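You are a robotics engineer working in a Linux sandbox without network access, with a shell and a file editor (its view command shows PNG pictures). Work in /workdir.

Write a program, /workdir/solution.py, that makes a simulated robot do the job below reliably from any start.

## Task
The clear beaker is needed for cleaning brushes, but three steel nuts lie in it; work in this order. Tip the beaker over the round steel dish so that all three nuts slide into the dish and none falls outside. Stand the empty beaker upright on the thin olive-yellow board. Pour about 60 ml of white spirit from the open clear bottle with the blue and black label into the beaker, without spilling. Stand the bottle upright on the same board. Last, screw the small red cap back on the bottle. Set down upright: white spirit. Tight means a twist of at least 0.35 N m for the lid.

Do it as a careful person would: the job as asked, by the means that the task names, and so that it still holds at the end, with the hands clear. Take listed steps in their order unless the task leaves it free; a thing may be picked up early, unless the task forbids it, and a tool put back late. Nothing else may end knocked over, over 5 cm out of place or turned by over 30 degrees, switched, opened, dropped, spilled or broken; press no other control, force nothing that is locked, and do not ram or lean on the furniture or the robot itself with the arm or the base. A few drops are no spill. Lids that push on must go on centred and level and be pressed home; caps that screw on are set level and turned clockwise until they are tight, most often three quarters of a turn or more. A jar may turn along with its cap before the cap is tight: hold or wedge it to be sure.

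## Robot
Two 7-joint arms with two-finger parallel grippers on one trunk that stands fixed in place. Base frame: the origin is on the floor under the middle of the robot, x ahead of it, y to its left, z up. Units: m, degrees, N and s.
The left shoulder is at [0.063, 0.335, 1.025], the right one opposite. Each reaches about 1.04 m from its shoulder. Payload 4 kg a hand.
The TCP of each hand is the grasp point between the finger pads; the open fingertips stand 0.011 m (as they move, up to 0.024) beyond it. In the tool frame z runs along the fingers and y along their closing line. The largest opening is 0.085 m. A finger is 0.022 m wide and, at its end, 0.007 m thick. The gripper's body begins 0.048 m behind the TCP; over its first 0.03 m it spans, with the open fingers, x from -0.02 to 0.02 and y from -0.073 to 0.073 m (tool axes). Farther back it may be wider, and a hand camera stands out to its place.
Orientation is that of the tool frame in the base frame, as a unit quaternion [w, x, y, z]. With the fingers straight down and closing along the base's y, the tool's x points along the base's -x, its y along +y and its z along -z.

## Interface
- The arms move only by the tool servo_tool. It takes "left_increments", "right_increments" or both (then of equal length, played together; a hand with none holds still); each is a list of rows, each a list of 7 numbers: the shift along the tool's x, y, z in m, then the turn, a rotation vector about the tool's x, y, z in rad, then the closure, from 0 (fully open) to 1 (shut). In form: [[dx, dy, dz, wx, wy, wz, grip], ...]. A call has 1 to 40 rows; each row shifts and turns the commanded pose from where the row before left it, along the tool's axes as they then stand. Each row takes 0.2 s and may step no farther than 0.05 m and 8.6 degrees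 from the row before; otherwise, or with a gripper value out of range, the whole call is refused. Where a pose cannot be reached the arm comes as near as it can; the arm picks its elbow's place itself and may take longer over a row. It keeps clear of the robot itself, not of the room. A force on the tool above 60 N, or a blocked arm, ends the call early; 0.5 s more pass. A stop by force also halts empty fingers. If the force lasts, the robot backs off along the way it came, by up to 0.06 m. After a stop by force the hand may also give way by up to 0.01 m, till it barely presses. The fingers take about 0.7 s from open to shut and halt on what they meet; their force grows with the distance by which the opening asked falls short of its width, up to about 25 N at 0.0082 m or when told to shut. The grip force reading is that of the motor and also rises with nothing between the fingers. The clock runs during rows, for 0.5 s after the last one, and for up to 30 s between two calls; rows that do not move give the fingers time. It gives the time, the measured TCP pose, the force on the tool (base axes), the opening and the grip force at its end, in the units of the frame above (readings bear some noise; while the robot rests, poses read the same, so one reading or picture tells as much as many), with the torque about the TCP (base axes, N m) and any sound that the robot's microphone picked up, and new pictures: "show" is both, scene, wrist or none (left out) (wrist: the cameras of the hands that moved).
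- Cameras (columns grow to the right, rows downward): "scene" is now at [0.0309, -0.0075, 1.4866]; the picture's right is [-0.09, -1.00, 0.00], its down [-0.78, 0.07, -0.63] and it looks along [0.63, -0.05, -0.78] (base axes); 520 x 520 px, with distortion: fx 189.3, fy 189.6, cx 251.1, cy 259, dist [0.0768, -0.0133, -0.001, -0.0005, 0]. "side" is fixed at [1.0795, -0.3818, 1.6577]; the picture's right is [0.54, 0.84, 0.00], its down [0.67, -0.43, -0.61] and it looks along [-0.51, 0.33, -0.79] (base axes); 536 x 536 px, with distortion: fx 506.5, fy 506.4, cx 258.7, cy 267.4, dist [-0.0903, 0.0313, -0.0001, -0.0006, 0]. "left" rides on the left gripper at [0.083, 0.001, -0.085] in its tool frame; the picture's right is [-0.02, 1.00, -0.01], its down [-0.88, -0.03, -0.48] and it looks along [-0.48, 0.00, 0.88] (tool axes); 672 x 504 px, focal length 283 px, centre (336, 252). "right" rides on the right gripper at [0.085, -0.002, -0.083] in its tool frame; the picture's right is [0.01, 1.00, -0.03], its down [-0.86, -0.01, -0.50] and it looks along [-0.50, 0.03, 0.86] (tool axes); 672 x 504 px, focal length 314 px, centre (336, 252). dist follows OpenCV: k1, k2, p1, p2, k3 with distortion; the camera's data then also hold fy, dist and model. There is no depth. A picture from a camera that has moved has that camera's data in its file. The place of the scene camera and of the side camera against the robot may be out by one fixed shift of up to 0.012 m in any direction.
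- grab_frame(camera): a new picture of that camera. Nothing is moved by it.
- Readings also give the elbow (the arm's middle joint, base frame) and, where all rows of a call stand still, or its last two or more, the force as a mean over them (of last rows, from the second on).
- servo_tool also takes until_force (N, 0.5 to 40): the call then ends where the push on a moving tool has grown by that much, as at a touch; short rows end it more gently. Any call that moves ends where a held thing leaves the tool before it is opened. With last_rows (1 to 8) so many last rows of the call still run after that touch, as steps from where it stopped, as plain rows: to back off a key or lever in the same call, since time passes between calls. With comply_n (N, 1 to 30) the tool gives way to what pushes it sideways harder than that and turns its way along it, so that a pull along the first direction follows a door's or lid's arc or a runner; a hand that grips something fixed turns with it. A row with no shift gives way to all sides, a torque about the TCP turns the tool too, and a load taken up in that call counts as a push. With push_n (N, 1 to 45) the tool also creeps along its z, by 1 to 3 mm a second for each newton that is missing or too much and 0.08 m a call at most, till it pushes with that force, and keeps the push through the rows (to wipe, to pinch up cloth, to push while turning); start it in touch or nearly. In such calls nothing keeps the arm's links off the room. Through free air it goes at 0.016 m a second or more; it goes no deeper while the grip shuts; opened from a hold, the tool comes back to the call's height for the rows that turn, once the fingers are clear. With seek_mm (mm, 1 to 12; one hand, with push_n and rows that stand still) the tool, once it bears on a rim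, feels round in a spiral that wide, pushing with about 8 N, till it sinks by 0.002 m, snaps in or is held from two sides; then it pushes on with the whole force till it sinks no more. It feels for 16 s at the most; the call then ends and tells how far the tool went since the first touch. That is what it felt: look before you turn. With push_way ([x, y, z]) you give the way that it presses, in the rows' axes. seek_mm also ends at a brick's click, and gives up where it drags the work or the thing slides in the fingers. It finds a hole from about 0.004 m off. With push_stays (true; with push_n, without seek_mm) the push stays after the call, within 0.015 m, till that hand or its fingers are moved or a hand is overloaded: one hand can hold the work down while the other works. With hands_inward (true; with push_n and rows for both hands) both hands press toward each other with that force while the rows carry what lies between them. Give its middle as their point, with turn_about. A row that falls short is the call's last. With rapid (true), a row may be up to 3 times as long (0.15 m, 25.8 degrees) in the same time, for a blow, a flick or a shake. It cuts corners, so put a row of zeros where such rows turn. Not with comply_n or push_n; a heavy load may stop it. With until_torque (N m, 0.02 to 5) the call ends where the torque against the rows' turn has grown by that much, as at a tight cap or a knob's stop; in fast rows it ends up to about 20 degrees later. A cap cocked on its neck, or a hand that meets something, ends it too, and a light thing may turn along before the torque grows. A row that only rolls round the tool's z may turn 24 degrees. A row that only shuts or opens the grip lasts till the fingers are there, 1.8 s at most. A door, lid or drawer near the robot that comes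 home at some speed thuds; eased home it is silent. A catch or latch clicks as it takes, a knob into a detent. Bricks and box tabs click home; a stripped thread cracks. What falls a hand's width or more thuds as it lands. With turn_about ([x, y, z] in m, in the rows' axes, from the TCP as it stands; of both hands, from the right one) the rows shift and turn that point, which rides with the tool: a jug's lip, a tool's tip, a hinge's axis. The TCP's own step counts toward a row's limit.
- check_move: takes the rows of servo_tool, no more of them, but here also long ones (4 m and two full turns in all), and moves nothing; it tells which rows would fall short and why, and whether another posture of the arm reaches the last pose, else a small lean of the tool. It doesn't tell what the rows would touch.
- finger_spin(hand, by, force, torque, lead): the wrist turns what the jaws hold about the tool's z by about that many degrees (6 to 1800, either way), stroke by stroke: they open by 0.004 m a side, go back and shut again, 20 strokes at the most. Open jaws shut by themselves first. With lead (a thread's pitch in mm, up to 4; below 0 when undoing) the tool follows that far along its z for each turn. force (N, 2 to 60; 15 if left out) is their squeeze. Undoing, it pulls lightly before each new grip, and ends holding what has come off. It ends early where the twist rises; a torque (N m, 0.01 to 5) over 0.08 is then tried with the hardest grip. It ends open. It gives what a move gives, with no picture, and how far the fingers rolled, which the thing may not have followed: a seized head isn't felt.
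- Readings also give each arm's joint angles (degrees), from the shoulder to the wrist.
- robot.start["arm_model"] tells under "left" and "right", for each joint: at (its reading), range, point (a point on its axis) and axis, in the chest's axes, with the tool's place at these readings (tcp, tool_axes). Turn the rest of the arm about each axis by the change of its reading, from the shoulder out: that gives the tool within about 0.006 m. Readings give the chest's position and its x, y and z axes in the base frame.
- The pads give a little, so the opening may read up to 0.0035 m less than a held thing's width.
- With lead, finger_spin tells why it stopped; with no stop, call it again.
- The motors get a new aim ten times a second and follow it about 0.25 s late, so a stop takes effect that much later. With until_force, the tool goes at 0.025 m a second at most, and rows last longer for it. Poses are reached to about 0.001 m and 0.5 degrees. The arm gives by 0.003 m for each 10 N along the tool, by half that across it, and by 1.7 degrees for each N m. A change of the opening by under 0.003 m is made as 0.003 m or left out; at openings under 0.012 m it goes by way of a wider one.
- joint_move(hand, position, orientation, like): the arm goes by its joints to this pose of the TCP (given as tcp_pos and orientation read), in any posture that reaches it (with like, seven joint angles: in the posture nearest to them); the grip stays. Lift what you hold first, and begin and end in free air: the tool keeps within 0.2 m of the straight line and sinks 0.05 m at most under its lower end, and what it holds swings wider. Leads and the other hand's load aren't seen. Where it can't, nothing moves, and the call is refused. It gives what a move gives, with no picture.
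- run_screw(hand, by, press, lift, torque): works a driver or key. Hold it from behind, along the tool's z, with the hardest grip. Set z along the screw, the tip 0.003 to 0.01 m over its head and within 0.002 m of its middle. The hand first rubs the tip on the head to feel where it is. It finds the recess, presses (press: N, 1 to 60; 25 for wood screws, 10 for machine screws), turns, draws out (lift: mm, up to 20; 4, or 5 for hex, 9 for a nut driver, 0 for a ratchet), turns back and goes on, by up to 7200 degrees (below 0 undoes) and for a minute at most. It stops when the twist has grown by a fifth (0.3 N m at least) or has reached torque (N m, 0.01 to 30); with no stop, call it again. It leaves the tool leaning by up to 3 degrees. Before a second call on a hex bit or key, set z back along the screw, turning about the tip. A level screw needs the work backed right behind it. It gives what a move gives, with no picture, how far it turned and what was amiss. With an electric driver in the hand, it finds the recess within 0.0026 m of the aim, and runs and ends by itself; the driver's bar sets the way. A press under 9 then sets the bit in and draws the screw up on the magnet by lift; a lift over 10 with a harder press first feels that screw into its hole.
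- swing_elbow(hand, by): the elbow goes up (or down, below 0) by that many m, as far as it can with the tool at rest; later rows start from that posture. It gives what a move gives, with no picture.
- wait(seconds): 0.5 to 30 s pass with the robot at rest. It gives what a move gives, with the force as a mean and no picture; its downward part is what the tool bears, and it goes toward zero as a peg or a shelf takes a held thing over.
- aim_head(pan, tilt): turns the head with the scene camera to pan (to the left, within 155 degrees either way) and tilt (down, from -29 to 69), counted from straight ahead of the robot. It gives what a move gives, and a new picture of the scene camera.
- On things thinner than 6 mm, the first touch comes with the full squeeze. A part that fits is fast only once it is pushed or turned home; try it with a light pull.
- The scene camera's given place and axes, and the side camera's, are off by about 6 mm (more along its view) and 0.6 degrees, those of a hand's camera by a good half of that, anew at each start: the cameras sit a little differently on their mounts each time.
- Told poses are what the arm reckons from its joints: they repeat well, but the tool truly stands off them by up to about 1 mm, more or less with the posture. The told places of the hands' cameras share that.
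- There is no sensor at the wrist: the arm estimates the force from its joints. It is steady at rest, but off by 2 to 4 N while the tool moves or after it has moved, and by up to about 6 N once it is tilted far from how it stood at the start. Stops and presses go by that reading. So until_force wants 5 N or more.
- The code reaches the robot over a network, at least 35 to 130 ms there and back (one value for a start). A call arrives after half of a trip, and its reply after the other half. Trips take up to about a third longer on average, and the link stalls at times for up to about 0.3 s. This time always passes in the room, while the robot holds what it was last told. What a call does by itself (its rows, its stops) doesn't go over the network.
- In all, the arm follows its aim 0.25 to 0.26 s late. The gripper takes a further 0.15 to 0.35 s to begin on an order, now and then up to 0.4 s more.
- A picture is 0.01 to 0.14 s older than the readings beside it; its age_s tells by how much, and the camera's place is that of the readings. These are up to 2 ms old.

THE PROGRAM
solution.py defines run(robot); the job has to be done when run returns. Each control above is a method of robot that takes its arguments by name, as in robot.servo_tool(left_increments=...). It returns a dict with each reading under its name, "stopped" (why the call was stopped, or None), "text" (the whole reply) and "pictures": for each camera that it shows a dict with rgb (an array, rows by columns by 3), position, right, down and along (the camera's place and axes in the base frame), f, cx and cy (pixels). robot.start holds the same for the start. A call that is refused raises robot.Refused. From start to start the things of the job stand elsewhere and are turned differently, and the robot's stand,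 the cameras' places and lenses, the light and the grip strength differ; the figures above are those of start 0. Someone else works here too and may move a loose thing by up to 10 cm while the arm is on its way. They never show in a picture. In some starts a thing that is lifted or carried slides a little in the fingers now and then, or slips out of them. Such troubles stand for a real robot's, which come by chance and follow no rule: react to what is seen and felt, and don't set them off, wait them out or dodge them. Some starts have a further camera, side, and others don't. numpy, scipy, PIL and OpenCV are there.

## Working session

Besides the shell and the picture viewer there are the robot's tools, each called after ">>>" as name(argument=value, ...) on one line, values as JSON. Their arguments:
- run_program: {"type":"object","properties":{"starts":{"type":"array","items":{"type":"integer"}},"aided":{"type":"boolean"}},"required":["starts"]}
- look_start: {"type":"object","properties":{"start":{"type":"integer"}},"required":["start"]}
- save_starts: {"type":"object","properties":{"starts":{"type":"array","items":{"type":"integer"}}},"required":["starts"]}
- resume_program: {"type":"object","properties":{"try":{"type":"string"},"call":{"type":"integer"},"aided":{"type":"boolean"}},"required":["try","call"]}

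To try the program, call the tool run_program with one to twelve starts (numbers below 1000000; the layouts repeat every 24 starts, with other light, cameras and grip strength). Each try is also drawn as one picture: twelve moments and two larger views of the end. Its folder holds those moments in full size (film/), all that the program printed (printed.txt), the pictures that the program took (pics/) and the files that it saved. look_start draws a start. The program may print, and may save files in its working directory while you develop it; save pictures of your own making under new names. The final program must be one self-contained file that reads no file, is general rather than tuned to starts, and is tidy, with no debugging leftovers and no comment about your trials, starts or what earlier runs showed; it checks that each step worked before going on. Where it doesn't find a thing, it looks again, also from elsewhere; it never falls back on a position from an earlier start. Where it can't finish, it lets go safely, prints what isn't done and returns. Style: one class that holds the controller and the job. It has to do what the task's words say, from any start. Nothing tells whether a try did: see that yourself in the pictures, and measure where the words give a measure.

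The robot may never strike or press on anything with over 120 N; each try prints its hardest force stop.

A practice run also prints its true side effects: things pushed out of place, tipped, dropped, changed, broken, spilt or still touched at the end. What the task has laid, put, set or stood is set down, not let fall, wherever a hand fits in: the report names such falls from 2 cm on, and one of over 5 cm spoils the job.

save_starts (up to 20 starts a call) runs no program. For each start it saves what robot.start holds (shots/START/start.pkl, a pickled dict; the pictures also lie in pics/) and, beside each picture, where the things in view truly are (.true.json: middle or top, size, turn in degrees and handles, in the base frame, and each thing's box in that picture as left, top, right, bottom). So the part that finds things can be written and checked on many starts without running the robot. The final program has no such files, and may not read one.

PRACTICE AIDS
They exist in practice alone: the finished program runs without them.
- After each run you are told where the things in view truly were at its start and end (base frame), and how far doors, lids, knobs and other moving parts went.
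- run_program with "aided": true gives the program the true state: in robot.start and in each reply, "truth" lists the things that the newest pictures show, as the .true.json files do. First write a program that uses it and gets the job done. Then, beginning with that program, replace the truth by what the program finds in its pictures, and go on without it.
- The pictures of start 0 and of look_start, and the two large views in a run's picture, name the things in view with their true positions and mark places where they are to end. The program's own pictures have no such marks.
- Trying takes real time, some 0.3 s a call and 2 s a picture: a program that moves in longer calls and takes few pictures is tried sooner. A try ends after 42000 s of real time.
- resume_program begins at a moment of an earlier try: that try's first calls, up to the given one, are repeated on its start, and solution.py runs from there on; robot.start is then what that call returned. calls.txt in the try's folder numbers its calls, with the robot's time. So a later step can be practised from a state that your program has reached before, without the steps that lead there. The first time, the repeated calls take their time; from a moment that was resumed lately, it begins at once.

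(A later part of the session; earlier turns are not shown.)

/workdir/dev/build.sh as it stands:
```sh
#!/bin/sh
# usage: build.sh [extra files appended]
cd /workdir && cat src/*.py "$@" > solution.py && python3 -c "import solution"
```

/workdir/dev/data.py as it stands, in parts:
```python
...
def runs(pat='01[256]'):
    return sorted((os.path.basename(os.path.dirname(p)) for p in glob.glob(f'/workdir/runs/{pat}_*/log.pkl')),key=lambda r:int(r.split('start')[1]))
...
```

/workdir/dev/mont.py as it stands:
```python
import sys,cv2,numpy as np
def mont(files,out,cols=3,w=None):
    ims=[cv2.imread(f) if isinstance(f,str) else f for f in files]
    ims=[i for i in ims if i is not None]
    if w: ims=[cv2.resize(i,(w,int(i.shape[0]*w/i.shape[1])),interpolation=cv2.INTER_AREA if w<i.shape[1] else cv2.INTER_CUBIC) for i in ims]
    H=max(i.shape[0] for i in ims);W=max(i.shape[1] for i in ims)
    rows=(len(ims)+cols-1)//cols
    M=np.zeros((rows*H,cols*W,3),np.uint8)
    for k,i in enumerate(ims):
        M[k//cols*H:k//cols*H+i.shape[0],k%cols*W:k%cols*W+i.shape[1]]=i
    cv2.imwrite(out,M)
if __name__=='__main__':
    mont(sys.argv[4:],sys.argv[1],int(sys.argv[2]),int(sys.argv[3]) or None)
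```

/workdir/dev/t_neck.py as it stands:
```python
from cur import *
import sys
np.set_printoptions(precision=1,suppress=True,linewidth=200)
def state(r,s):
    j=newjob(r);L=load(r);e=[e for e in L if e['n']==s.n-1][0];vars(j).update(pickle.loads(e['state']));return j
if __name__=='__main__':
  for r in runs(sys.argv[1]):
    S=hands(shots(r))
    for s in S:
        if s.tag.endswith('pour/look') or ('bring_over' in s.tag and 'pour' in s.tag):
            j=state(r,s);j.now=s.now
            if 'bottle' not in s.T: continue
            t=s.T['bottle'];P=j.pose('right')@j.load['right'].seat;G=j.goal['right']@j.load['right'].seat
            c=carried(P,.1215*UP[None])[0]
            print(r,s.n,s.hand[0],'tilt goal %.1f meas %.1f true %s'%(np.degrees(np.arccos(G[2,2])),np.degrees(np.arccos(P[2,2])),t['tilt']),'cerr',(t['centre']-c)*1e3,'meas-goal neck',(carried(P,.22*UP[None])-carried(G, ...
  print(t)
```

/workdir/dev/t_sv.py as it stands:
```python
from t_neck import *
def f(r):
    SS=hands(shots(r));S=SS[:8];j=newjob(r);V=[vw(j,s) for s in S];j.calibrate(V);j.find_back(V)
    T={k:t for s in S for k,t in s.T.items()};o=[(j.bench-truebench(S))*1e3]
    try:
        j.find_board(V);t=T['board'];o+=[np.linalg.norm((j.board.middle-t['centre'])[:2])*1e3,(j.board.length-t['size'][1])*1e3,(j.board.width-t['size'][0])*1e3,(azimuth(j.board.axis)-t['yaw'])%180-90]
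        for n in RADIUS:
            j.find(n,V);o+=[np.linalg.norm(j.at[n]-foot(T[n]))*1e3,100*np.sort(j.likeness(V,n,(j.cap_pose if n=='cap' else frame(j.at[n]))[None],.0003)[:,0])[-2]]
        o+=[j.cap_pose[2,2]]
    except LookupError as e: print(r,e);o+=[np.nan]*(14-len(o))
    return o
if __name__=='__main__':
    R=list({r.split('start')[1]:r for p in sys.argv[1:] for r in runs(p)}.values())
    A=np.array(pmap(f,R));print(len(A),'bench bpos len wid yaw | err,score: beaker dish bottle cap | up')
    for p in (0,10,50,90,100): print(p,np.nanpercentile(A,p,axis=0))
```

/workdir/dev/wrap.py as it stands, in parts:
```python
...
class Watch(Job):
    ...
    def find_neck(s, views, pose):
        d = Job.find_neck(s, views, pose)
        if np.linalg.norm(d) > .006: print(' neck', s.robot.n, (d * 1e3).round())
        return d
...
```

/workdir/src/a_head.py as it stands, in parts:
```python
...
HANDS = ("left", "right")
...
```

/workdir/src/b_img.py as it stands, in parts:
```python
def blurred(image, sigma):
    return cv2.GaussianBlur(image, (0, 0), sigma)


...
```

```bash
cd /workdir/dev
cat > t_ext.py <<'E'
from cur import *
import json
def st(d):
    o=[]
    for h in HANDS:
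        im=cv2.imread(f'{d}/pics/000_{h}.png').astype(np.float32);g=im.mean(2)
        hp=g-cv2.medianBlur(g,3);lum=np.percentile(g,85);m=g>np.percentile(g,60)
        noise=np.mean(np.minimum(np.abs(hp[m]),10))/lum*100
        e=lambda s:np.percentile(np.hypot(*np.gradient(blurred(g,s))),99.5)
        o+=[lum,noise,e(.6)/e(2),np.log(im[m][:,2].mean()/im[m][:,0].mean()),np.log(im[m][:,1].mean()**2/im[m][:,0].mean()/im[m][:,2].mean())]
    return o
np.set_printoptions(precision=2,suppress=True,linewidth=200)
R={int(r.split('start')[1]):r for r in runs('01[78]')+runs('02[1467]')}
A=np.array([st('../runs/'+r) for r in R.values()]);N=np.arange(200,260);B=np.array([st(f'../shots/{n}') for n in N])
for i,n in enumerate(['lum','noise','sharp','warm','green']*2):
    k=np.argsort(B[:,i]);print(n,'tested %.2f..%.2f'%(A[:,i].min(),A[:,i].max()),'low',N[k[:3]],B[k[:3],i],'high',N[k[-3:]],B[k[-3:],i])
E
python3 t_ext.py
```

```text
lum tested 83.67..136.33 low [222 208 241] [87.   89.67 90.33] high [205 229 221] [129.   130.67 145.67]
noise tested 0.43..1.49 low [251 207 250] [0.41 0.41 0.41] high [259 236 203] [1.44 1.61 1.82]
sharp tested 1.70..2.50 low [241 206 207] [1.7  1.72 1.74] high [203 231 236] [2.45 2.46 2.46]
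warm tested -0.00..0.46 low [226 246 200] [-0.03  0.    0.02] high [222 250 201] [0.34 0.37 0.38]
green tested -0.15..0.16 low [231 204 201] [-0.17 -0.15 -0.15] high [259 220 232] [0.2  0.21 0.24]
lum tested 84.67..139.00 low [219 208 242] [78.33 84.   88.67] high [200 248 240] [140.67 143.33 150.67]
noise tested 0.36..1.57 low [221 217 240] [0.32 0.33 0.33] high [219 203 258] [1.62 1.74 1.87]
sharp tested 1.70..2.47 low [221 222 255] [1.67 1.7  1.71] high [238 242 213] [2.5  2.51 2.59]
warm tested 0.02..0.37 low [247 242 240] [-0.04  0.05  0.06] high [218 206 236] [0.29 0.3  0.33]
green tested -0.14..0.18 low [207 203 229] [-0.2  -0.19 -0.19] high [254 242 219] [0.12 0.13 0.14]
```

```bash
cd /workdir && dev/build.sh dev/wrap.py && sed -i "s/if np.linalg.norm(d) > .006: print(' neck'/if np.linalg.norm(d) > .009: print(' neck'/" dev/wrap.py && dev/build.sh dev/wrap.py
```

```text
(no output)
```

>>> run_program(starts=[203,206,207,219,221,222,232,236,240,241,255,258], aided=true)

```text
start 203: the program ran to its end; ended at 318 s after 222 calls; force stops 0; side effects: none; picture: runs/031_start203/film.png
truly, at the start (base frame, m): lab beaker middle [0.714, 0.087, 0.81], turned 21.0 degrees; steel parts dish middle [0.772, 0.34, 0.784], turned -151.0 degrees; painted hardboard offcut middle [0.726, -0.127, 0.764], turned 64.0 degrees; white spirit bottle middle [0.785, -0.368, 0.884], turned -21.0 degrees
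truly, at the end (base frame, m): lab beaker middle [0.787, -0.157, 0.814], turned 8.0 degrees; steel parts dish middle [0.772, 0.34, 0.784], turned -151.0 degrees; steel nut middle [0.742, 0.348, 0.78], turned 25.0 degrees; steel nut middle [0.771, 0.317, 0.78], turned -84.0 degrees; steel nut middle [0.746, 0.376, 0.78], turned -24.0 degrees; painted hardboard offcut middle [0.726, -0.127, 0.764], turned 64.0 degrees; white spirit bottle middle [0.665, -0.096, 0.888], turned -51.0 degrees; lid middle [0.665, -0.096, 1.002], turned 45.0 degrees
truly, parts that move: extractor switch turns from 0 (shut) to 50 (open) degrees: -0 at the start, -0 to -0 on the way, -0 at the end; filter door turns from 0 (shut) to 110 (open) degrees: 0 at the start, 0 to 0 on the way, 0 at the end; dust drawer slides from 0 (shut) to 90 (open) mm: 0 at the start, 0 to 0 on the way, 0 at the end; table crank turns from 0 (shut) to 8000 (open) degrees: -0 at the start, -0 to -0 on the way, -0 at the end; extractor fan turns from 0 (shut) to 360 (open) degrees: 0 at the start, 0 to 0 on the way, 0 at the end
The beaker holds about 58 ml.
The job is done.
calls 222 clock 318.1 real 6997

start 206: the program ran to its end; ended at 351 s after 267 calls; force stops 0; side effects: none; picture: runs/031_start206/film.png
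truly, at the start (base frame, m): lab beaker middle [0.626, 0.095, 0.815], turned -134.0 degrees; steel parts dish middle [0.602, 0.371, 0.789], turned 137.0 degrees; painted hardboard offcut middle [0.603, -0.105, 0.77], turned -120.0 degrees; white spirit bottle middle [0.765, -0.285, 0.889], turned 64.0 degrees
truly, at the end (base frame, m): lab beaker middle [0.665, -0.14, 0.819], turned -132.0 degrees; steel parts dish middle [0.602, 0.371, 0.789], turned 137.0 degrees; steel nut middle [0.563, 0.403, 0.786], turned 86.0 degrees; steel nut middle [0.563, 0.338, 0.786], turned 91.0 degrees; steel nut middle [0.553, 0.384, 0.786], turned 104.0 degrees; painted hardboard offcut middle [0.603, -0.105, 0.77], turned -120.0 degrees; white spirit bottle middle [0.549, -0.071, 0.893], turned -20.0 degrees; lid middle [0.549, -0.071, 1.007], turned -17.0 degrees; filter door middle [0.864, 0.287, 0.969], turned to 0.0 degrees (shut 0.0, open 110.0); extractor switch middle [0.846, 0.169, 1.057], turned to -0.0 degrees (shut 0.0, open 50.0)
truly, parts that move: filter door turns from 0 (shut) to 110 (open) degrees: 0 at the start, 0 to 0 on the way, 0 at the end; extractor switch turns from 0 (shut) to 50 (open) degrees: -0 at the start, -0 to -0 on the way, -0 at the end; extractor fan turns from 0 (shut) to 360 (open) degrees: 0 at the start, 0 to 0 on the way, 0 at the end; dust drawer slides from 0 (shut) to 90 (open) mm: 0 at the start, 0 to 0 on the way, 0 at the end; table crank turns from 0 (shut) to 8000 (open) degrees: -0 at the start, -0 to -0 on the way, -0 at the end
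 seek 234
The beaker holds about 59 ml.
The job is done.
calls 267 clock 350.4 real 7595

start 207: the program ran to its end; ended at 328 s after 264 calls; force stops 0; side effects: none; picture: runs/031_start207/film.png
truly, at the start (base frame, m): lab beaker middle [0.705, 0.111, 0.81], turned -150.0 degrees; steel parts dish middle [0.86, 0.419, 0.783], turned 153.0 degrees; painted hardboard offcut middle [0.765, -0.162, 0.764], turned 164.0 degrees; white spirit bottle middle [0.717, -0.386, 0.884], turned -98.0 degrees
truly, at the end (base frame, m): lab beaker middle [0.783, -0.096, 0.814], turned -162.0 degrees; steel parts dish middle [0.86, 0.42, 0.783], turned 153.0 degrees; steel nut middle [0.854, 0.468, 0.781], turned -38.0 degrees; steel nut middle [0.839, 0.442, 0.784], turned -145.0 degrees; steel nut middle [0.827, 0.46, 0.781], turned -150.0 degrees; painted hardboard offcut middle [0.765, -0.162, 0.764], turned 164.0 degrees; white spirit bottle middle [0.745, -0.223, 0.888], turned -113.0 degrees; lid middle [0.745, -0.223, 1.002], turned -32.0 degrees
truly, parts that move: extractor switch turns from 0 (shut) to 50 (open) degrees: -0 at the start, -0 to -0 on the way, -0 at the end; filter door turns from 0 (shut) to 110 (open) degrees: 0 at the start, 0 to 0 on the way, 0 at the end; dust drawer slides from 0 (shut) to 90 (open) mm: 0 at the start, 0 to 0 on the way, 0 at the end; extractor fan turns from 0 (shut) to 360 (open) degrees: 0 at the start, 0 to 0 on the way, 0 at the end; table crank turns from 0 (shut) to 8000 (open) degrees: -0 at the start, -0 to -0 on the way, -0 at the end; table vice screw turns from -634 (shut) to 2336 (open) degrees: 0 at the start, 0 to 0 on the way, 0 at the end; drill table slides from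 0 (shut) to 200 (open) mm: -0 at the start, -0 to -0 on the way, -0 at the end
The beaker holds about 60 ml.
The job is done.
calls 264 clock 328.1 real 4166

start 219: the program ran to its end; ended at 362 s after 302 calls; force stops 0; side effects: none; picture: runs/031_start219/film.png
truly, at the start (base frame, m): lab beaker middle [0.703, 0.078, 0.806], turned 112.0 degrees; steel parts dish middle [0.707, 0.486, 0.779], turned -45.0 degrees; painted hardboard offcut middle [0.768, -0.144, 0.76], turned 164.0 degrees; white spirit bottle middle [0.764, -0.357, 0.88], turned -130.0 degrees
truly, at the end (base frame, m): lab beaker middle [0.78, -0.077, 0.81], turned 106.0 degrees; steel parts dish middle [0.706, 0.486, 0.779], turned -45.0 degrees; steel nut middle [0.731, 0.477, 0.776], turned 54.0 degrees; painted hardboard offcut middle [0.769, -0.144, 0.76], turned 164.0 degrees; white spirit bottle middle [0.751, -0.207, 0.884], turned -163.0 degrees; lid middle [0.751, -0.207, 0.998], turned -62.0 degrees; filter door middle [0.876, 0.275, 0.96], turned to 0.0 degrees (shut 0.0, open 110.0); extractor switch middle [0.867, 0.156, 1.047], turned to -0.0 degrees (shut 0.0, open 50.0)
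truly, parts that move: filter door turns from 0 (shut) to 110 (open) degrees: 0 at the start, 0 to 0 on the way, 0 at the end; extractor switch turns from 0 (shut) to 50 (open) degrees: -0 at the start, -0 to -0 on the way, -0 at the end; extractor fan turns from 0 (shut) to 360 (open) degrees: 0 at the start, 0 to 0 on the way, 0 at the end; dust drawer slides from 0 (shut) to 90 (open) mm: 0 at the start, 0 to 0 on the way, 0 at the end; table crank turns from 0 (shut) to 8000 (open) degrees: -0 at the start, -0 to -0 on the way, -0 at the end; table vice screw turns from -634 (shut) to 2336 (open) degrees: 0 at the start, 0 to 0 on the way, 0 at the end; drill table slides from 0 (shut) to 200 (open) mm: -0 at the start, -0 to -0 on the way, -0 at the end
  SLID beaker 32 5 err [ 1. -2.  1.]
The beaker holds about 60 ml.
The job is done.
calls 302 clock 362.1 real 5417

start 221: the program ran to its end; ended at 331 s after 263 calls; force stops 0; side effects: none; picture: runs/031_start221/film.png
truly, at the start (base frame, m): lab beaker middle [0.82, 0.118, 0.799], turned 94.0 degrees; steel parts dish middle [0.84, 0.434, 0.772], turned -129.0 degrees; painted hardboard offcut middle [0.659, -0.123, 0.753], turned 145.0 degrees; white spirit bottle middle [0.799, -0.333, 0.873], turned 50.0 degrees
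truly, at the end (base frame, m): lab beaker middle [0.699, -0.069, 0.803], turned 69.0 degrees; steel parts dish middle [0.84, 0.434, 0.772], turned -129.0 degrees; steel nut middle [0.794, 0.414, 0.77], turned -98.0 degrees; steel nut middle [0.826, 0.391, 0.77], turned -162.0 degrees; steel nut middle [0.848, 0.382, 0.774], turned 24.0 degrees; painted hardboard offcut middle [0.659, -0.123, 0.753], turned 145.0 degrees; white spirit bottle middle [0.621, -0.177, 0.877], turned 28.0 degrees; lid middle [0.621, -0.177, 0.991], turned 58.0 degrees
truly, parts that move: extractor switch turns from 0 (shut) to 50 (open) degrees: -0 at the start, -0 to -0 on the way, -0 at the end; filter door turns from 0 (shut) to 110 (open) degrees: 0 at the start, 0 to 0 on the way, 0 at the end; dust drawer slides from 0 (shut) to 90 (open) mm: 0 at the start, 0 to 0 on the way, 0 at the end; table crank turns from 0 (shut) to 8000 (open) degrees: -0 at the start, -0 to -0 on the way, -0 at the end; drill table slides from 0 (shut) to 200 (open) mm: -0 at the start, -0 to -0 on the way, -0 at the end; table vice screw turns from -634 (shut) to 2336 (open) degrees: 0 at the start, 0 to 0 on the way, 0 at the end; extractor fan turns from 0 (shut) to 360 (open) degrees: 0 at the start, 0 to 0 on the way, 0 at the end
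The beaker holds about 58 ml.
The job is done.
calls 263 clock 330.3 real 5250

start 222: the program ran to its end; ended at 346 s after 255 calls; force stops 0; side effects: none; picture: runs/031_start222/film.png
truly, at the start (base frame, m): lab beaker middle [0.552, -0.029, 0.802], turned -3.0 degrees; steel parts dish middle [0.704, 0.332, 0.775], turned 143.0 degrees; steel nut middle [0.566, -0.037, 0.763], turned -3.0 degrees; painted hardboard offcut middle [0.658, -0.256, 0.756], turned 115.0 degrees; white spirit bottle middle [0.641, -0.438, 0.876], turned 143.0 degrees; extractor switch middle [0.84, 0.052, 1.044], turned to -0.0 degrees (shut 0.0, open 50.0); lid middle [0.541, -0.389, 0.765], turned -72.0 degrees
truly, at the end (base frame, m): lab beaker middle [0.717, -0.231, 0.806], turned 8.0 degrees; steel parts dish middle [0.704, 0.331, 0.775], turned 143.0 degrees; steel nut middle [0.701, 0.349, 0.773], turned -77.0 degrees; steel nut middle [0.657, 0.346, 0.776], turned -126.0 degrees; steel nut middle [0.691, 0.283, 0.773], turned 92.0 degrees; painted hardboard offcut middle [0.657, -0.257, 0.756], turned 115.0 degrees; white spirit bottle middle [0.596, -0.283, 0.88], turned 58.0 degrees; lid middle [0.596, -0.283, 0.994], turned -67.0 degrees; filter door middle [0.863, 0.169, 0.956], turned to 0.0 degrees (shut 0.0, open 110.0); extractor plug middle [0.887, -0.362, 0.869], turned -94.0 degrees
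truly, parts that move: extractor switch turns from 0 (shut) to 50 (open) degrees: -0 at the start, -0 to -0 on the way, -0 at the end; filter door turns from 0 (shut) to 110 (open) degrees: 0 at the start, 0 to 0 on the way, 0 at the end; extractor fan turns from 0 (shut) to 360 (open) degrees: 0 at the start, 0 to 0 on the way, 0 at the end; dust drawer slides from 0 (shut) to 90 (open) mm: 0 at the start, 0 to 0 on the way, 0 at the end; table crank turns from 0 (shut) to 8000 (open) degrees: -0 at the start, -0 to -0 on the way, -0 at the end; table vice screw turns from -634 (shut) to 2336 (open) degrees: 0 at the start, 0 to 0 on the way, 0 at the end; drill table slides from 0 (shut) to 200 (open) mm: -0 at the start, -0 to -0 on the way, -0 at the end
The beaker holds about 56 ml.
The job is done.
calls 255 clock 345.5 real 7216

start 232: the program ran to its end; ended at 326 s after 255 calls; force stops 0; side effects: none; picture: runs/031_start232/film.png
truly, at the start (base frame, m): lab beaker middle [0.646, 0.165, 0.813], turned 151.0 degrees; steel parts dish middle [0.745, 0.402, 0.786], turned 138.0 degrees; painted hardboard offcut middle [0.716, -0.007, 0.767], turned -90.0 degrees; white spirit bottle middle [0.885, -0.142, 0.887], turned -174.0 degrees
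truly, at the end (base frame, m): lab beaker middle [0.786, -0.007, 0.817], turned 162.0 degrees; steel parts dish middle [0.745, 0.402, 0.786], turned 138.0 degrees; steel nut middle [0.723, 0.411, 0.783], turned -154.0 degrees; steel nut middle [0.698, 0.406, 0.783], turned 178.0 degrees; steel nut middle [0.705, 0.436, 0.788], turned 93.0 degrees; painted hardboard offcut middle [0.716, -0.008, 0.767], turned -90.0 degrees; white spirit bottle middle [0.645, -0.004, 0.891], turned 146.0 degrees; lid middle [0.645, -0.004, 1.005], turned 77.0 degrees; extractor switch middle [0.903, 0.242, 1.055], turned to -0.0 degrees (shut 0.0, open 50.0); filter door middle [0.905, 0.361, 0.967], turned to 0.0 degrees (shut 0.0, open 110.0)
truly, parts that move: extractor switch turns from 0 (shut) to 50 (open) degrees: -0 at the start, -0 to -0 on the way, -0 at the end; filter door turns from 0 (shut) to 110 (open) degrees: 0 at the start, 0 to 0 on the way, 0 at the end; dust drawer slides from 0 (shut) to 90 (open) mm: 0 at the start, 0 to 0 on the way, 0 at the end; extractor fan turns from 0 (shut) to 360 (open) degrees: 0 at the start, 0 to 0 on the way, 0 at the end
  SLID bottle 65 5 err [ 2.  0. -4.]
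  STOP 242 t/cap_bottle/screw_cap/twist/servo/servo 296.4 row 7 (right hand): the torque grew by the amount asked; the commanded pose is now the me
The beaker holds about 61 ml.
The job is done.
calls 255 clock 325.7 real 7473

start 236: the program ran to its end; ended at 345 s after 251 calls; force stops 0; side effects: none; picture: runs/031_start236/film.png
truly, at the start (base frame, m): lab beaker middle [0.715, 0.092, 0.798], turned -109.0 degrees; steel parts dish middle [0.646, 0.333, 0.772], turned -3.0 degrees; painted hardboard offcut middle [0.68, -0.113, 0.753], turned 107.0 degrees; white spirit bottle middle [0.745, -0.353, 0.872], turned 88.0 degrees
truly, at the end (base frame, m): lab beaker middle [0.748, -0.094, 0.802], turned -119.0 degrees; steel parts dish middle [0.645, 0.333, 0.772], turned -3.0 degrees; steel nut middle [0.616, 0.373, 0.769], turned -166.0 degrees; steel nut middle [0.598, 0.324, 0.769], turned 57.0 degrees; steel nut middle [0.631, 0.313, 0.769], turned 51.0 degrees; painted hardboard offcut middle [0.68, -0.113, 0.753], turned 107.0 degrees; white spirit bottle middle [0.612, -0.132, 0.876], turned -35.0 degrees; lid middle [0.612, -0.132, 0.99], turned -44.0 degrees
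truly, parts that move: extractor switch turns from 0 (shut) to 50 (open) degrees: -0 at the start, -0 to -0 on the way, -0 at the end; filter door turns from 0 (shut) to 110 (open) degrees: 0 at the start, 0 to 0 on the way, 0 at the end; extractor fan turns from 0 (shut) to 360 (open) degrees: 0 at the start, 0 to 0 on the way, 0 at the end; dust drawer slides from 0 (shut) to 90 (open) mm: 0 at the start, 0 to 0 on the way, 0 at the end; table crank turns from 0 (shut) to 8000 (open) degrees: -0 at the start, -0 to -0 on the way, -0 at the end
  SLID bottle 72 9 err [-1.  0.  3.]
The beaker holds about 64 ml.
The job is done.
calls 251 clock 344.9 real 7727

start 240: the program ran to its end; ended at 323 s after 232 calls; force stops 0; side effects: none; picture: runs/031_start240/film.png
truly, at the start (base frame, m): lab beaker middle [0.609, -0.076, 0.808], turned 63.0 degrees; steel parts dish middle [0.711, 0.217, 0.781], turned -148.0 degrees; painted hardboard offcut middle [0.632, -0.186, 0.762], turned -103.0 degrees; white spirit bottle middle [0.775, -0.398, 0.882], turned 116.0 degrees; lid middle [0.575, -0.393, 0.771], turned -141.0 degrees; extractor switch middle [0.881, 0.041, 1.049], turned to -0.0 degrees (shut 0.0, open 50.0)
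truly, at the end (base frame, m): lab beaker middle [0.698, -0.203, 0.812], turned 61.0 degrees; steel parts dish middle [0.711, 0.217, 0.781], turned -148.0 degrees; steel nut middle [0.711, 0.2, 0.778], turned 138.0 degrees; steel nut middle [0.662, 0.226, 0.783], turned 88.0 degrees; steel nut middle [0.678, 0.234, 0.778], turned -90.0 degrees; painted hardboard offcut middle [0.631, -0.187, 0.762], turned -103.0 degrees; white spirit bottle middle [0.562, -0.173, 0.886], turned 74.0 degrees; lid middle [0.562, -0.173, 1.0], turned 17.0 degrees
truly, parts that move: extractor switch turns from 0 (shut) to 50 (open) degrees: -0 at the start, -0 to -0 on the way, -0 at the end; filter door turns from 0 (shut) to 110 (open) degrees: 0 at the start, 0 to 0 on the way, 0 at the end; dust drawer slides from 0 (shut) to 90 (open) mm: 0 at the start, 0 to 0 on the way, 0 at the end; extractor fan turns from 0 (shut) to 360 (open) degrees: 0 at the start, 0 to 0 on the way, 0 at the end; table crank turns from 0 (shut) to 8000 (open) degrees: -0 at the start, -0 to -0 on the way, -0 at the end
The beaker holds about 60 ml.
The job is done.
calls 232 clock 323.1 real 3529

start 241: the program ran to its end; ended at 417 s after 368 calls; force stops 0; side effects: none; picture: runs/031_start241/film.png
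truly, at the start (base frame, m): lab beaker middle [0.733, -0.012, 0.814], turned 149.0 degrees; steel parts dish middle [0.603, 0.489, 0.788], turned 120.0 degrees; steel nut middle [0.724, 0.003, 0.774], turned 149.0 degrees; painted hardboard offcut middle [0.621, -0.056, 0.769], turned 0.0 degrees; white spirit bottle middle [0.841, -0.162, 0.888], turned -161.0 degrees
truly, at the end (base frame, m): lab beaker middle [0.617, 0.006, 0.818], turned 134.0 degrees; steel parts dish middle [0.603, 0.489, 0.788], turned 120.0 degrees; steel nut middle [0.559, 0.506, 0.784], turned 42.0 degrees; steel nut middle [0.575, 0.491, 0.784], turned -146.0 degrees; steel nut middle [0.567, 0.477, 0.789], turned 85.0 degrees; painted hardboard offcut middle [0.621, -0.056, 0.769], turned 0.0 degrees; white spirit bottle middle [0.623, -0.119, 0.892], turned -164.0 degrees; lid middle [0.623, -0.119, 1.006], turned -51.0 degrees; extractor switch middle [0.867, 0.258, 1.056], turned to -0.0 degrees (shut 0.0, open 50.0); filter door middle [0.87, 0.378, 0.968], turned to 0.0 degrees (shut 0.0, open 110.0)
truly, parts that move: extractor switch turns from 0 (shut) to 50 (open) degrees: -0 at the start, -0 to -0 on the way, -0 at the end; filter door turns from 0 (shut) to 110 (open) degrees: 0 at the start, 0 to 0 on the way, 0 at the end; extractor fan turns from 0 (shut) to 360 (open) degrees: 0 at the start, 0 to 0 on the way, 0 at the end; dust drawer slides from 0 (shut) to 90 (open) mm: 0 at the start, 0 to 0 on the way, 0 at the end; table crank turns from 0 (shut) to 8000 (open) degrees: -0 at the start, -0 to -0 on the way, -0 at the end
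  SLID beaker 23 7 err [ 3. -2.  0.]
Could not pour 60 ml of white spirit: the bottle's neck is not in sight
Could not pour 60 ml of white spirit: the bottle's neck is not in sight
Could not pour 60 ml of white spirit: the bottle's neck is not in sight
 neck 279 [-14. -18.   6.]
The beaker holds about 64 ml.
The job is done.
calls 368 clock 417.2 real 6973

start 255: the program ran to its end; ended at 331 s after 237 calls; force stops 0; side effects: none; picture: runs/031_start255/film.png
truly, at the start (base frame, m): lab beaker middle [0.705, 0.111, 0.81], turned -150.0 degrees; steel parts dish middle [0.86, 0.419, 0.783], turned 153.0 degrees; painted hardboard offcut middle [0.765, -0.162, 0.764], turned 164.0 degrees; white spirit bottle middle [0.717, -0.386, 0.884], turned -98.0 degrees
truly, at the end (base frame, m): lab beaker middle [0.782, -0.097, 0.814], turned -162.0 degrees; steel parts dish middle [0.86, 0.419, 0.783], turned 153.0 degrees; steel nut middle [0.854, 0.475, 0.8], turned 102.0 degrees; steel nut middle [0.853, 0.473, 0.784], turned -90.0 degrees; steel nut middle [0.826, 0.453, 0.781], turned 118.0 degrees; painted hardboard offcut middle [0.765, -0.162, 0.764], turned 164.0 degrees; white spirit bottle middle [0.744, -0.224, 0.888], turned -97.0 degrees; lid middle [0.744, -0.224, 1.002], turned -17.0 degrees
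truly, parts that move: extractor switch turns from 0 (shut) to 50 (open) degrees: -0 at the start, -0 to -0 on the way, -0 at the end; filter door turns from 0 (shut) to 110 (open) degrees: 0 at the start, 0 to 0 on the way, 0 at the end; dust drawer slides from 0 (shut) to 90 (open) mm: 0 at the start, 0 to 0 on the way, 0 at the end; extractor fan turns from 0 (shut) to 360 (open) degrees: 0 at the start, 0 to 0 on the way, 0 at the end; table crank turns from 0 (shut) to 8000 (open) degrees: -0 at the start, -0 to -0 on the way, -0 at the end; table vice screw turns from -634 (shut) to 2336 (open) degrees: 0 at the start, 0 to 0 on the way, 0 at the end; drill table slides from 0 (shut) to 200 (open) mm: -0 at the start, -0 to -0 on the way, -0 at the end
 seek 201
The beaker holds about 59 ml.
The job is done.
calls 237 clock 331.1 real 4446

start 258: the program ran to its end; ended at 368 s after 270 calls; force stops 0; side effects: none; picture: runs/031_start258/film.png
truly, at the start (base frame, m): lab beaker middle [0.599, 0.159, 0.802], turned 118.0 degrees; steel parts dish middle [0.617, 0.515, 0.775], turned 1.0 degrees; steel nut middle [0.611, 0.153, 0.762], turned 118.0 degrees; painted hardboard offcut middle [0.663, -0.05, 0.756], turned -47.0 degrees; white spirit bottle middle [0.825, -0.239, 0.876], turned 55.0 degrees
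truly, at the end (base frame, m): lab beaker middle [0.713, -0.005, 0.805], turned 138.0 degrees; steel parts dish middle [0.617, 0.515, 0.775], turned 1.0 degrees; steel nut middle [0.615, 0.482, 0.777], turned -94.0 degrees; steel nut middle [0.574, 0.527, 0.772], turned -133.0 degrees; steel nut middle [0.594, 0.496, 0.772], turned 126.0 degrees; painted hardboard offcut middle [0.663, -0.05, 0.756], turned -47.0 degrees; white spirit bottle middle [0.616, -0.096, 0.879], turned 5.0 degrees; lid middle [0.616, -0.096, 0.993], turned 36.0 degrees; extractor switch middle [0.877, 0.229, 1.043], turned to -0.0 degrees (shut 0.0, open 50.0); filter door middle [0.883, 0.349, 0.956], turned to 0.0 degrees (shut 0.0, open 110.0)
truly, parts that move: extractor switch turns from 0 (shut) to 50 (open) degrees: -0 at the start, -0 to -0 on the way, -0 at the end; filter door turns from 0 (shut) to 110 (open) degrees: 0 at the start, 0 to 0 on the way, 0 at the end; dust drawer slides from 0 (shut) to 90 (open) mm: 0 at the start, 0 to 0 on the way, 0 at the end; table crank turns from 0 (shut) to 8000 (open) degrees: -0 at the start, -0 to -0 on the way, -0 at the end; extractor fan turns from 0 (shut) to 360 (open) degrees: 0 at the start, 0 to 0 on the way, 0 at the end
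  SLID beaker 23 40 err [ 4. -4. -0.]
Could not tip the nuts into the dish: the beaker has slid too far in the fingers
  SLID beaker 28 0 err [ 5. -5. -0.]
  SLID bottle 95 5 err [-0.  0.  4.]
  SLID bottle 103 4 err [-0.  1.  0.]
The beaker holds about 60 ml.
The job is done.
calls 270 clock 367.6 real 7564
```

```bash
cd /workdir && ls && wc -l src/*.py
```

```text
dev
pics
runs
shots
solution.py
src
start0
  179 src/a_head.py
   50 src/b_img.py
  280 src/c_ctrl.py
  356 src/d_see.py
  453 src/e_job.py
 1318 total
```

```bash
cd /workdir && cat src/a_head.py src/b_img.py
```

```text
"""Empty a beaker into a dish, fill it with 60 ml of white spirit and cap the bottle.

The left hand handles the beaker, watches the pour and steadies the bottle; the right hand
pours and screws the cap on. All places come from the two hand cameras. Lengths are in metres,
angles in degrees. A pose is a 4 x 4 matrix in the base frame; a thing's own frame lies in the
middle of its foot, with z along its axis.
"""
import time
from itertools import combinations, product
from types import SimpleNamespace

import cv2
import numpy as np
from scipy.ndimage import gaussian_filter1d
from scipy.optimize import least_squares
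from scipy.spatial.transform import Rotation, Slerp

HANDS = ("left", "right")
OTHER = {"left": "right", "right": "left"}
UP = np.array([0.0, 0.0, 1.0])

RADIUS = {"beaker": 0.0355, "dish": 0.074, "bottle": 0.038, "cap": 0.0175}
HEIGHT = {"beaker": 0.095, "dish": 0.042, "bottle": 0.243, "cap": 0.022}
BOARD_SIZE = (0.113, 0.24, 0.004)
MOUTH = {"beaker": 0.035, "bottle": 0.0125}
CAP_SEAT = 0.227
TIGHT = 0.37

JAW_SPAN = 0.085
STAND_OFF = 0.07
CARRY_HEIGHT = 0.046

DOSE = 60
ML_PER_METRE = 3330
AFTERFLOW_TIME = 0.9

# Where each hand looks at the bench from: (place, yaw, pitch). It rests at the first.
LOOKOUTS = {
    "right": [((0.50, -0.33, 1.10), 0, 50), ((0.50, -0.10, 1.08), 25, 35),
              ((0.53, -0.12, 1.10), -15, 60)],
    "left": [((0.50, 0.36, 1.08), 0, 50), ((0.52, 0.10, 1.05), -35, 35),
             ((0.55, 0.16, 1.04), 10, 60)]}
# Grasps from the side: (height over the foot, pitch), the best first.
BEAKER_GRASPS = [(0.053, 20), (0.058, 30)]
BOTTLE_GRASPS = [(0.10, 12), (0.11, 22)]
STEADYING_GRASPS = [(0.085, 12), (0.11, 15), (0.125, 25)]
# Grasps on the cap: (pitch, turn of one stroke).
CAP_GRASPS = [(90, 160), (75, 120), (60, 90), (50, 80), (45, 70), (40, 60)]
# Tipping: (tilt, height of the lip over the receiver's foot, lip short of its middle).
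TIP_STAGES = np.array([
    (0, 0.144, 0.11), (30, 0.116, 0.06), (60, 0.092, 0.03), (75, 0.08, 0.022), (90, 0.069, 0.02),
    (100, 0.058, 0.02), (110, 0.05, 0.02), (122, 0.047, 0.02)])
POUR_STAGES = np.array([
    (0, 0.285, 0.11), (30, 0.255, 0.05), (50, 0.197, 0.02), (60, 0.165, 0.013),
    (70, 0.132, 0.009), (78, 0.117, 0.008), (86, 0.113, 0.008), (100, 0.112, 0.008)])

# Circles by which the things are recognised: (colour, where it lies, radius, height).
RINGS = {"beaker": [("dark", "on", 0.0347, 0.0942)],
         "nut": [("dark", "beside", 0.0045, 0.011), ("dark", "beside", 0.0095, 0.011)],
         "dish": [("dark", "beside", 0.0745, 0.042)],
         "bottle": [("dark", "above", 0.0376, 0.022), ("blue", "below", 0.0376, 0.14)],
         "neck": [("red", "on", 0.0154, 0.2212), ("dark", "on", 0.0125, 0.2425)],
         "cap": [("red", "above", 0.0167, 0.001), ("red", "below", 0.016, 0.0205)]}
CONTRAST = {"dark": 0.2, "blue": 0.25, "red": 0.7, "olive": 0.5}
# Edges of an open finger's pad in the tool frame, each with the brighter side to its right.
PAD_EDGES = np.array([
    [(11, 43.9, -24), (11, 43.9, 7)], [(11, 49, -2), (11, 49, -24)],
    [(11, 48.2, -26), (11, 44.7, -26)], [(-11, 42.5, 7), (-11, 42.5, -18)],
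    [(7, 42.5, 11.3), (-7, 42.5, 11.3)]]) / 1000
# Spheres (x, y, z, radius) round the wrist, knuckles, fingers and cameras, in the tool frame.
HAND_SPHERES = np.array(
    [[0, 0, z, 0.044] for z in (-0.11, -0.15, -0.19, -0.23, -0.27)]
    + [[0, 0, -0.31, 0.055], [0.088, 0, -0.093, 0.025], [-0.048, 0, -0.095, 0.026]]
    + [[x, side * y, z, r] for side in (-1, 1) for x, y, z, r in (
        (0, 0.053, -0.068, 0.023), (0, 0.055, -0.04, 0.021), (0, 0.047, -0.018, 0.012),
        (0, 0.045, 0.002, 0.011), (0.065, 0.028, -0.15, 0.022))])
# The same for the things that are carried, in their own frames.
LOAD_SPHERES = {
    name: np.array([[(r - 0.004) * np.cos(a), (r - 0.004) * np.sin(a), z, 0.004]
                    for z, r in rings for a in np.arange(12) * np.pi / 6])
    for name, rings in {
        "beaker": [(z, 0.037) for z in (0.004, 0.026, 0.048, 0.07, 0.091)],
        "bottle": [(0.004, 0.038), (0.05, 0.038), (0.1, 0.038), (0.155, 0.038), (0.18, 0.029),
                   (0.2, 0.02), (0.222, 0.0175), (0.239, 0.014)],
        "cap": [(0.004, 0.0175)]}.items()}


def unit(vector):
    return vector / np.linalg.norm(vector, axis=-1, keepdims=True)


def heading(angle):
    """Level unit vector(s) at this azimuth."""
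    angle = np.radians(angle)
    return np.stack([np.cos(angle), np.sin(angle), np.zeros_like(angle)], axis=-1)


def ring(radius, height):
    return radius * heading(np.arange(0, 360, 7.5)) + height * UP


def azimuth(vector):
    return np.degrees(np.arctan2(vector[..., 1], vector[..., 0]))


def turn(axis, angle):
    return Rotation.from_rotvec(np.multiply.outer(angle, axis), degrees=True).as_matrix()


def frame(position, rotation=np.eye(3)):
    pose = np.tile(np.eye(4), np.shape(position)[:-1] + (1, 1))
    pose[..., :3, :3], pose[..., :3, 3] = rotation, position
    return pose


def shifted(pose, shift):
    return frame(shift) @ pose


def turned(pose, point, axis, angle):
    """The pose after a turn about an axis through a point."""
    return frame(point, turn(axis, angle)) @ frame(-point) @ pose


def aim(yaw, pitch):
    """Tool orientation with the camera on top, pointing to yaw and down by pitch."""
    level = np.array([[0.0, 0.0, 1.0], [0.0, -1.0, 0.0], [1.0, 0.0, 0.0]])
    return turn(UP, yaw) @ turn([0, 1, 0], pitch) @ level


def pointing(pose):
    """The yaw of a tool whose jaws close level."""
    return azimuth(pose[:3, 1]) + 90


def backed(pose, distance, rise=0.0):
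    """The pose drawn back level from where the fingers point, and raised."""
    return shifted(pose, rise * UP - distance * heading(pointing(pose)))


def carried(pose, points):
    """Points given in the frame(s) of a pose, in the base frame."""
    return points @ np.swapaxes(pose[..., :3, :3], -1, -2) + pose[..., None, :3, 3]


def gap(first, second):
    """Distance and angle between two poses."""
    cosine = (np.sum(first[:3, :3] * second[:3, :3]) - 1) / 2
    return (np.linalg.norm(first[:3, 3] - second[:3, 3]),
            np.degrees(np.arccos(np.clip(cosine, -1, 1))))


def mileage(way, step, swing):
    """Steps of at most this length and angle that it takes to get to each pose of a way."""
    legs = [max(np.max(np.divide(gap(a, b), (step, swing))), 1e-6) for a, b in zip(way, way[1:])]
    return np.concatenate([[0.0], np.cumsum(legs)])


def between(way, marks, at):
    """Poses interpolated along a way whose own poses lie at the given marks."""
    way, at = np.asarray(way), np.clip(at, marks[0], marks[-1])
    poses = np.tile(np.eye(4), (len(at), 1, 1))
    poses[:, :3, :3] = Slerp(marks, Rotation.from_matrix(way[:, :3, :3]))(at).as_matrix()
    for axis in range(3):
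        poses[:, axis, 3] = np.interp(at, marks, way[:, axis, 3])
    return poses


def dense(way):
    marks = mileage(way, 0.015, 8)
    return between(way, marks, np.linspace(0, marks[-1], int(marks[-1]) + 2))


def cheapest(plans):
    """The choice with the least cost among (cost, choice) pairs."""
    cost, choice = min(plans, key=lambda plan: plan[0])
    if cost > 60:
        raise RuntimeError("there is no room for the arm")
    return choice


def blurred(image, sigma):
    return cv2.GaussianBlur(image, (0, 0), sigma)


def ramp(value, low, high):
    return np.clip((value - low) / (high - low), 0, 1)


def tint(rgb, colour):
    """How well each pixel of a picture, scaled to the bench's colour, matches a colour."""
    red, green, blue = np.moveaxis(np.log(blurred(rgb, 0.8) + 0.05), -1, 0)
    if colour == "red":
        return ramp(red - green, 0.3, 0.8)
    if colour == "blue":
        return ramp(blue - red, 0.2, 1.5)
    if colour == "green":
        return ramp(green - red, 0.25, 0.55) * (green > blue)
    if colour == "olive":
        yellow = green - blue - 1.5 * np.maximum(np.abs(red - green) - 0.1, 0)
        return ramp(yellow, 0.05, 0.3) * ramp(green, -0.9, -0.45)
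    return -(red + green) / 2


def lattice(xs, ys, z):
    return np.stack(np.broadcast_arrays(xs[:, None], ys[None, :], z), axis=-1)


def lookup(image, pixels):
    """An image's values at an array of pixels; nan outside the picture."""
    table = np.clip(pixels, -9, 9999).astype(np.float32).reshape(len(pixels), -1, 2)
    values = cv2.remap(image, table, None, cv2.INTER_LINEAR, borderValue=(np.nan,) * 4)
    return values.reshape(pixels.shape[:-1] + image.shape[2:])


def search(score, spans, steps):
    """The offsets within these spans that score best, and their score, by ever finer grids.

    The score is given the offsets and the grid's coarseness, which falls from one toward zero.
    """
    counts = np.ceil(np.divide(spans, steps))
    grid = np.multiply(steps, list(product(*(np.arange(-count, count + 1) for count in counts))))
    around = np.multiply(steps, list(product((-1, 0, 1), repeat=len(steps))))
    for level, kept in enumerate((24, 12, 6, 3, 2, 2, 1, 1, 1, 1)):
        parts = np.array_split(grid, len(grid) // 1000 + 1)
        scores = np.concatenate([score(part, 0.7**level) for part in parts])
        best = grid[np.argsort(-scores)[:kept]]
        grid = (best[:, None] + 0.7 ** (level + 1) * around).reshape(-1, len(steps))
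    return best[0], scores.max()
```

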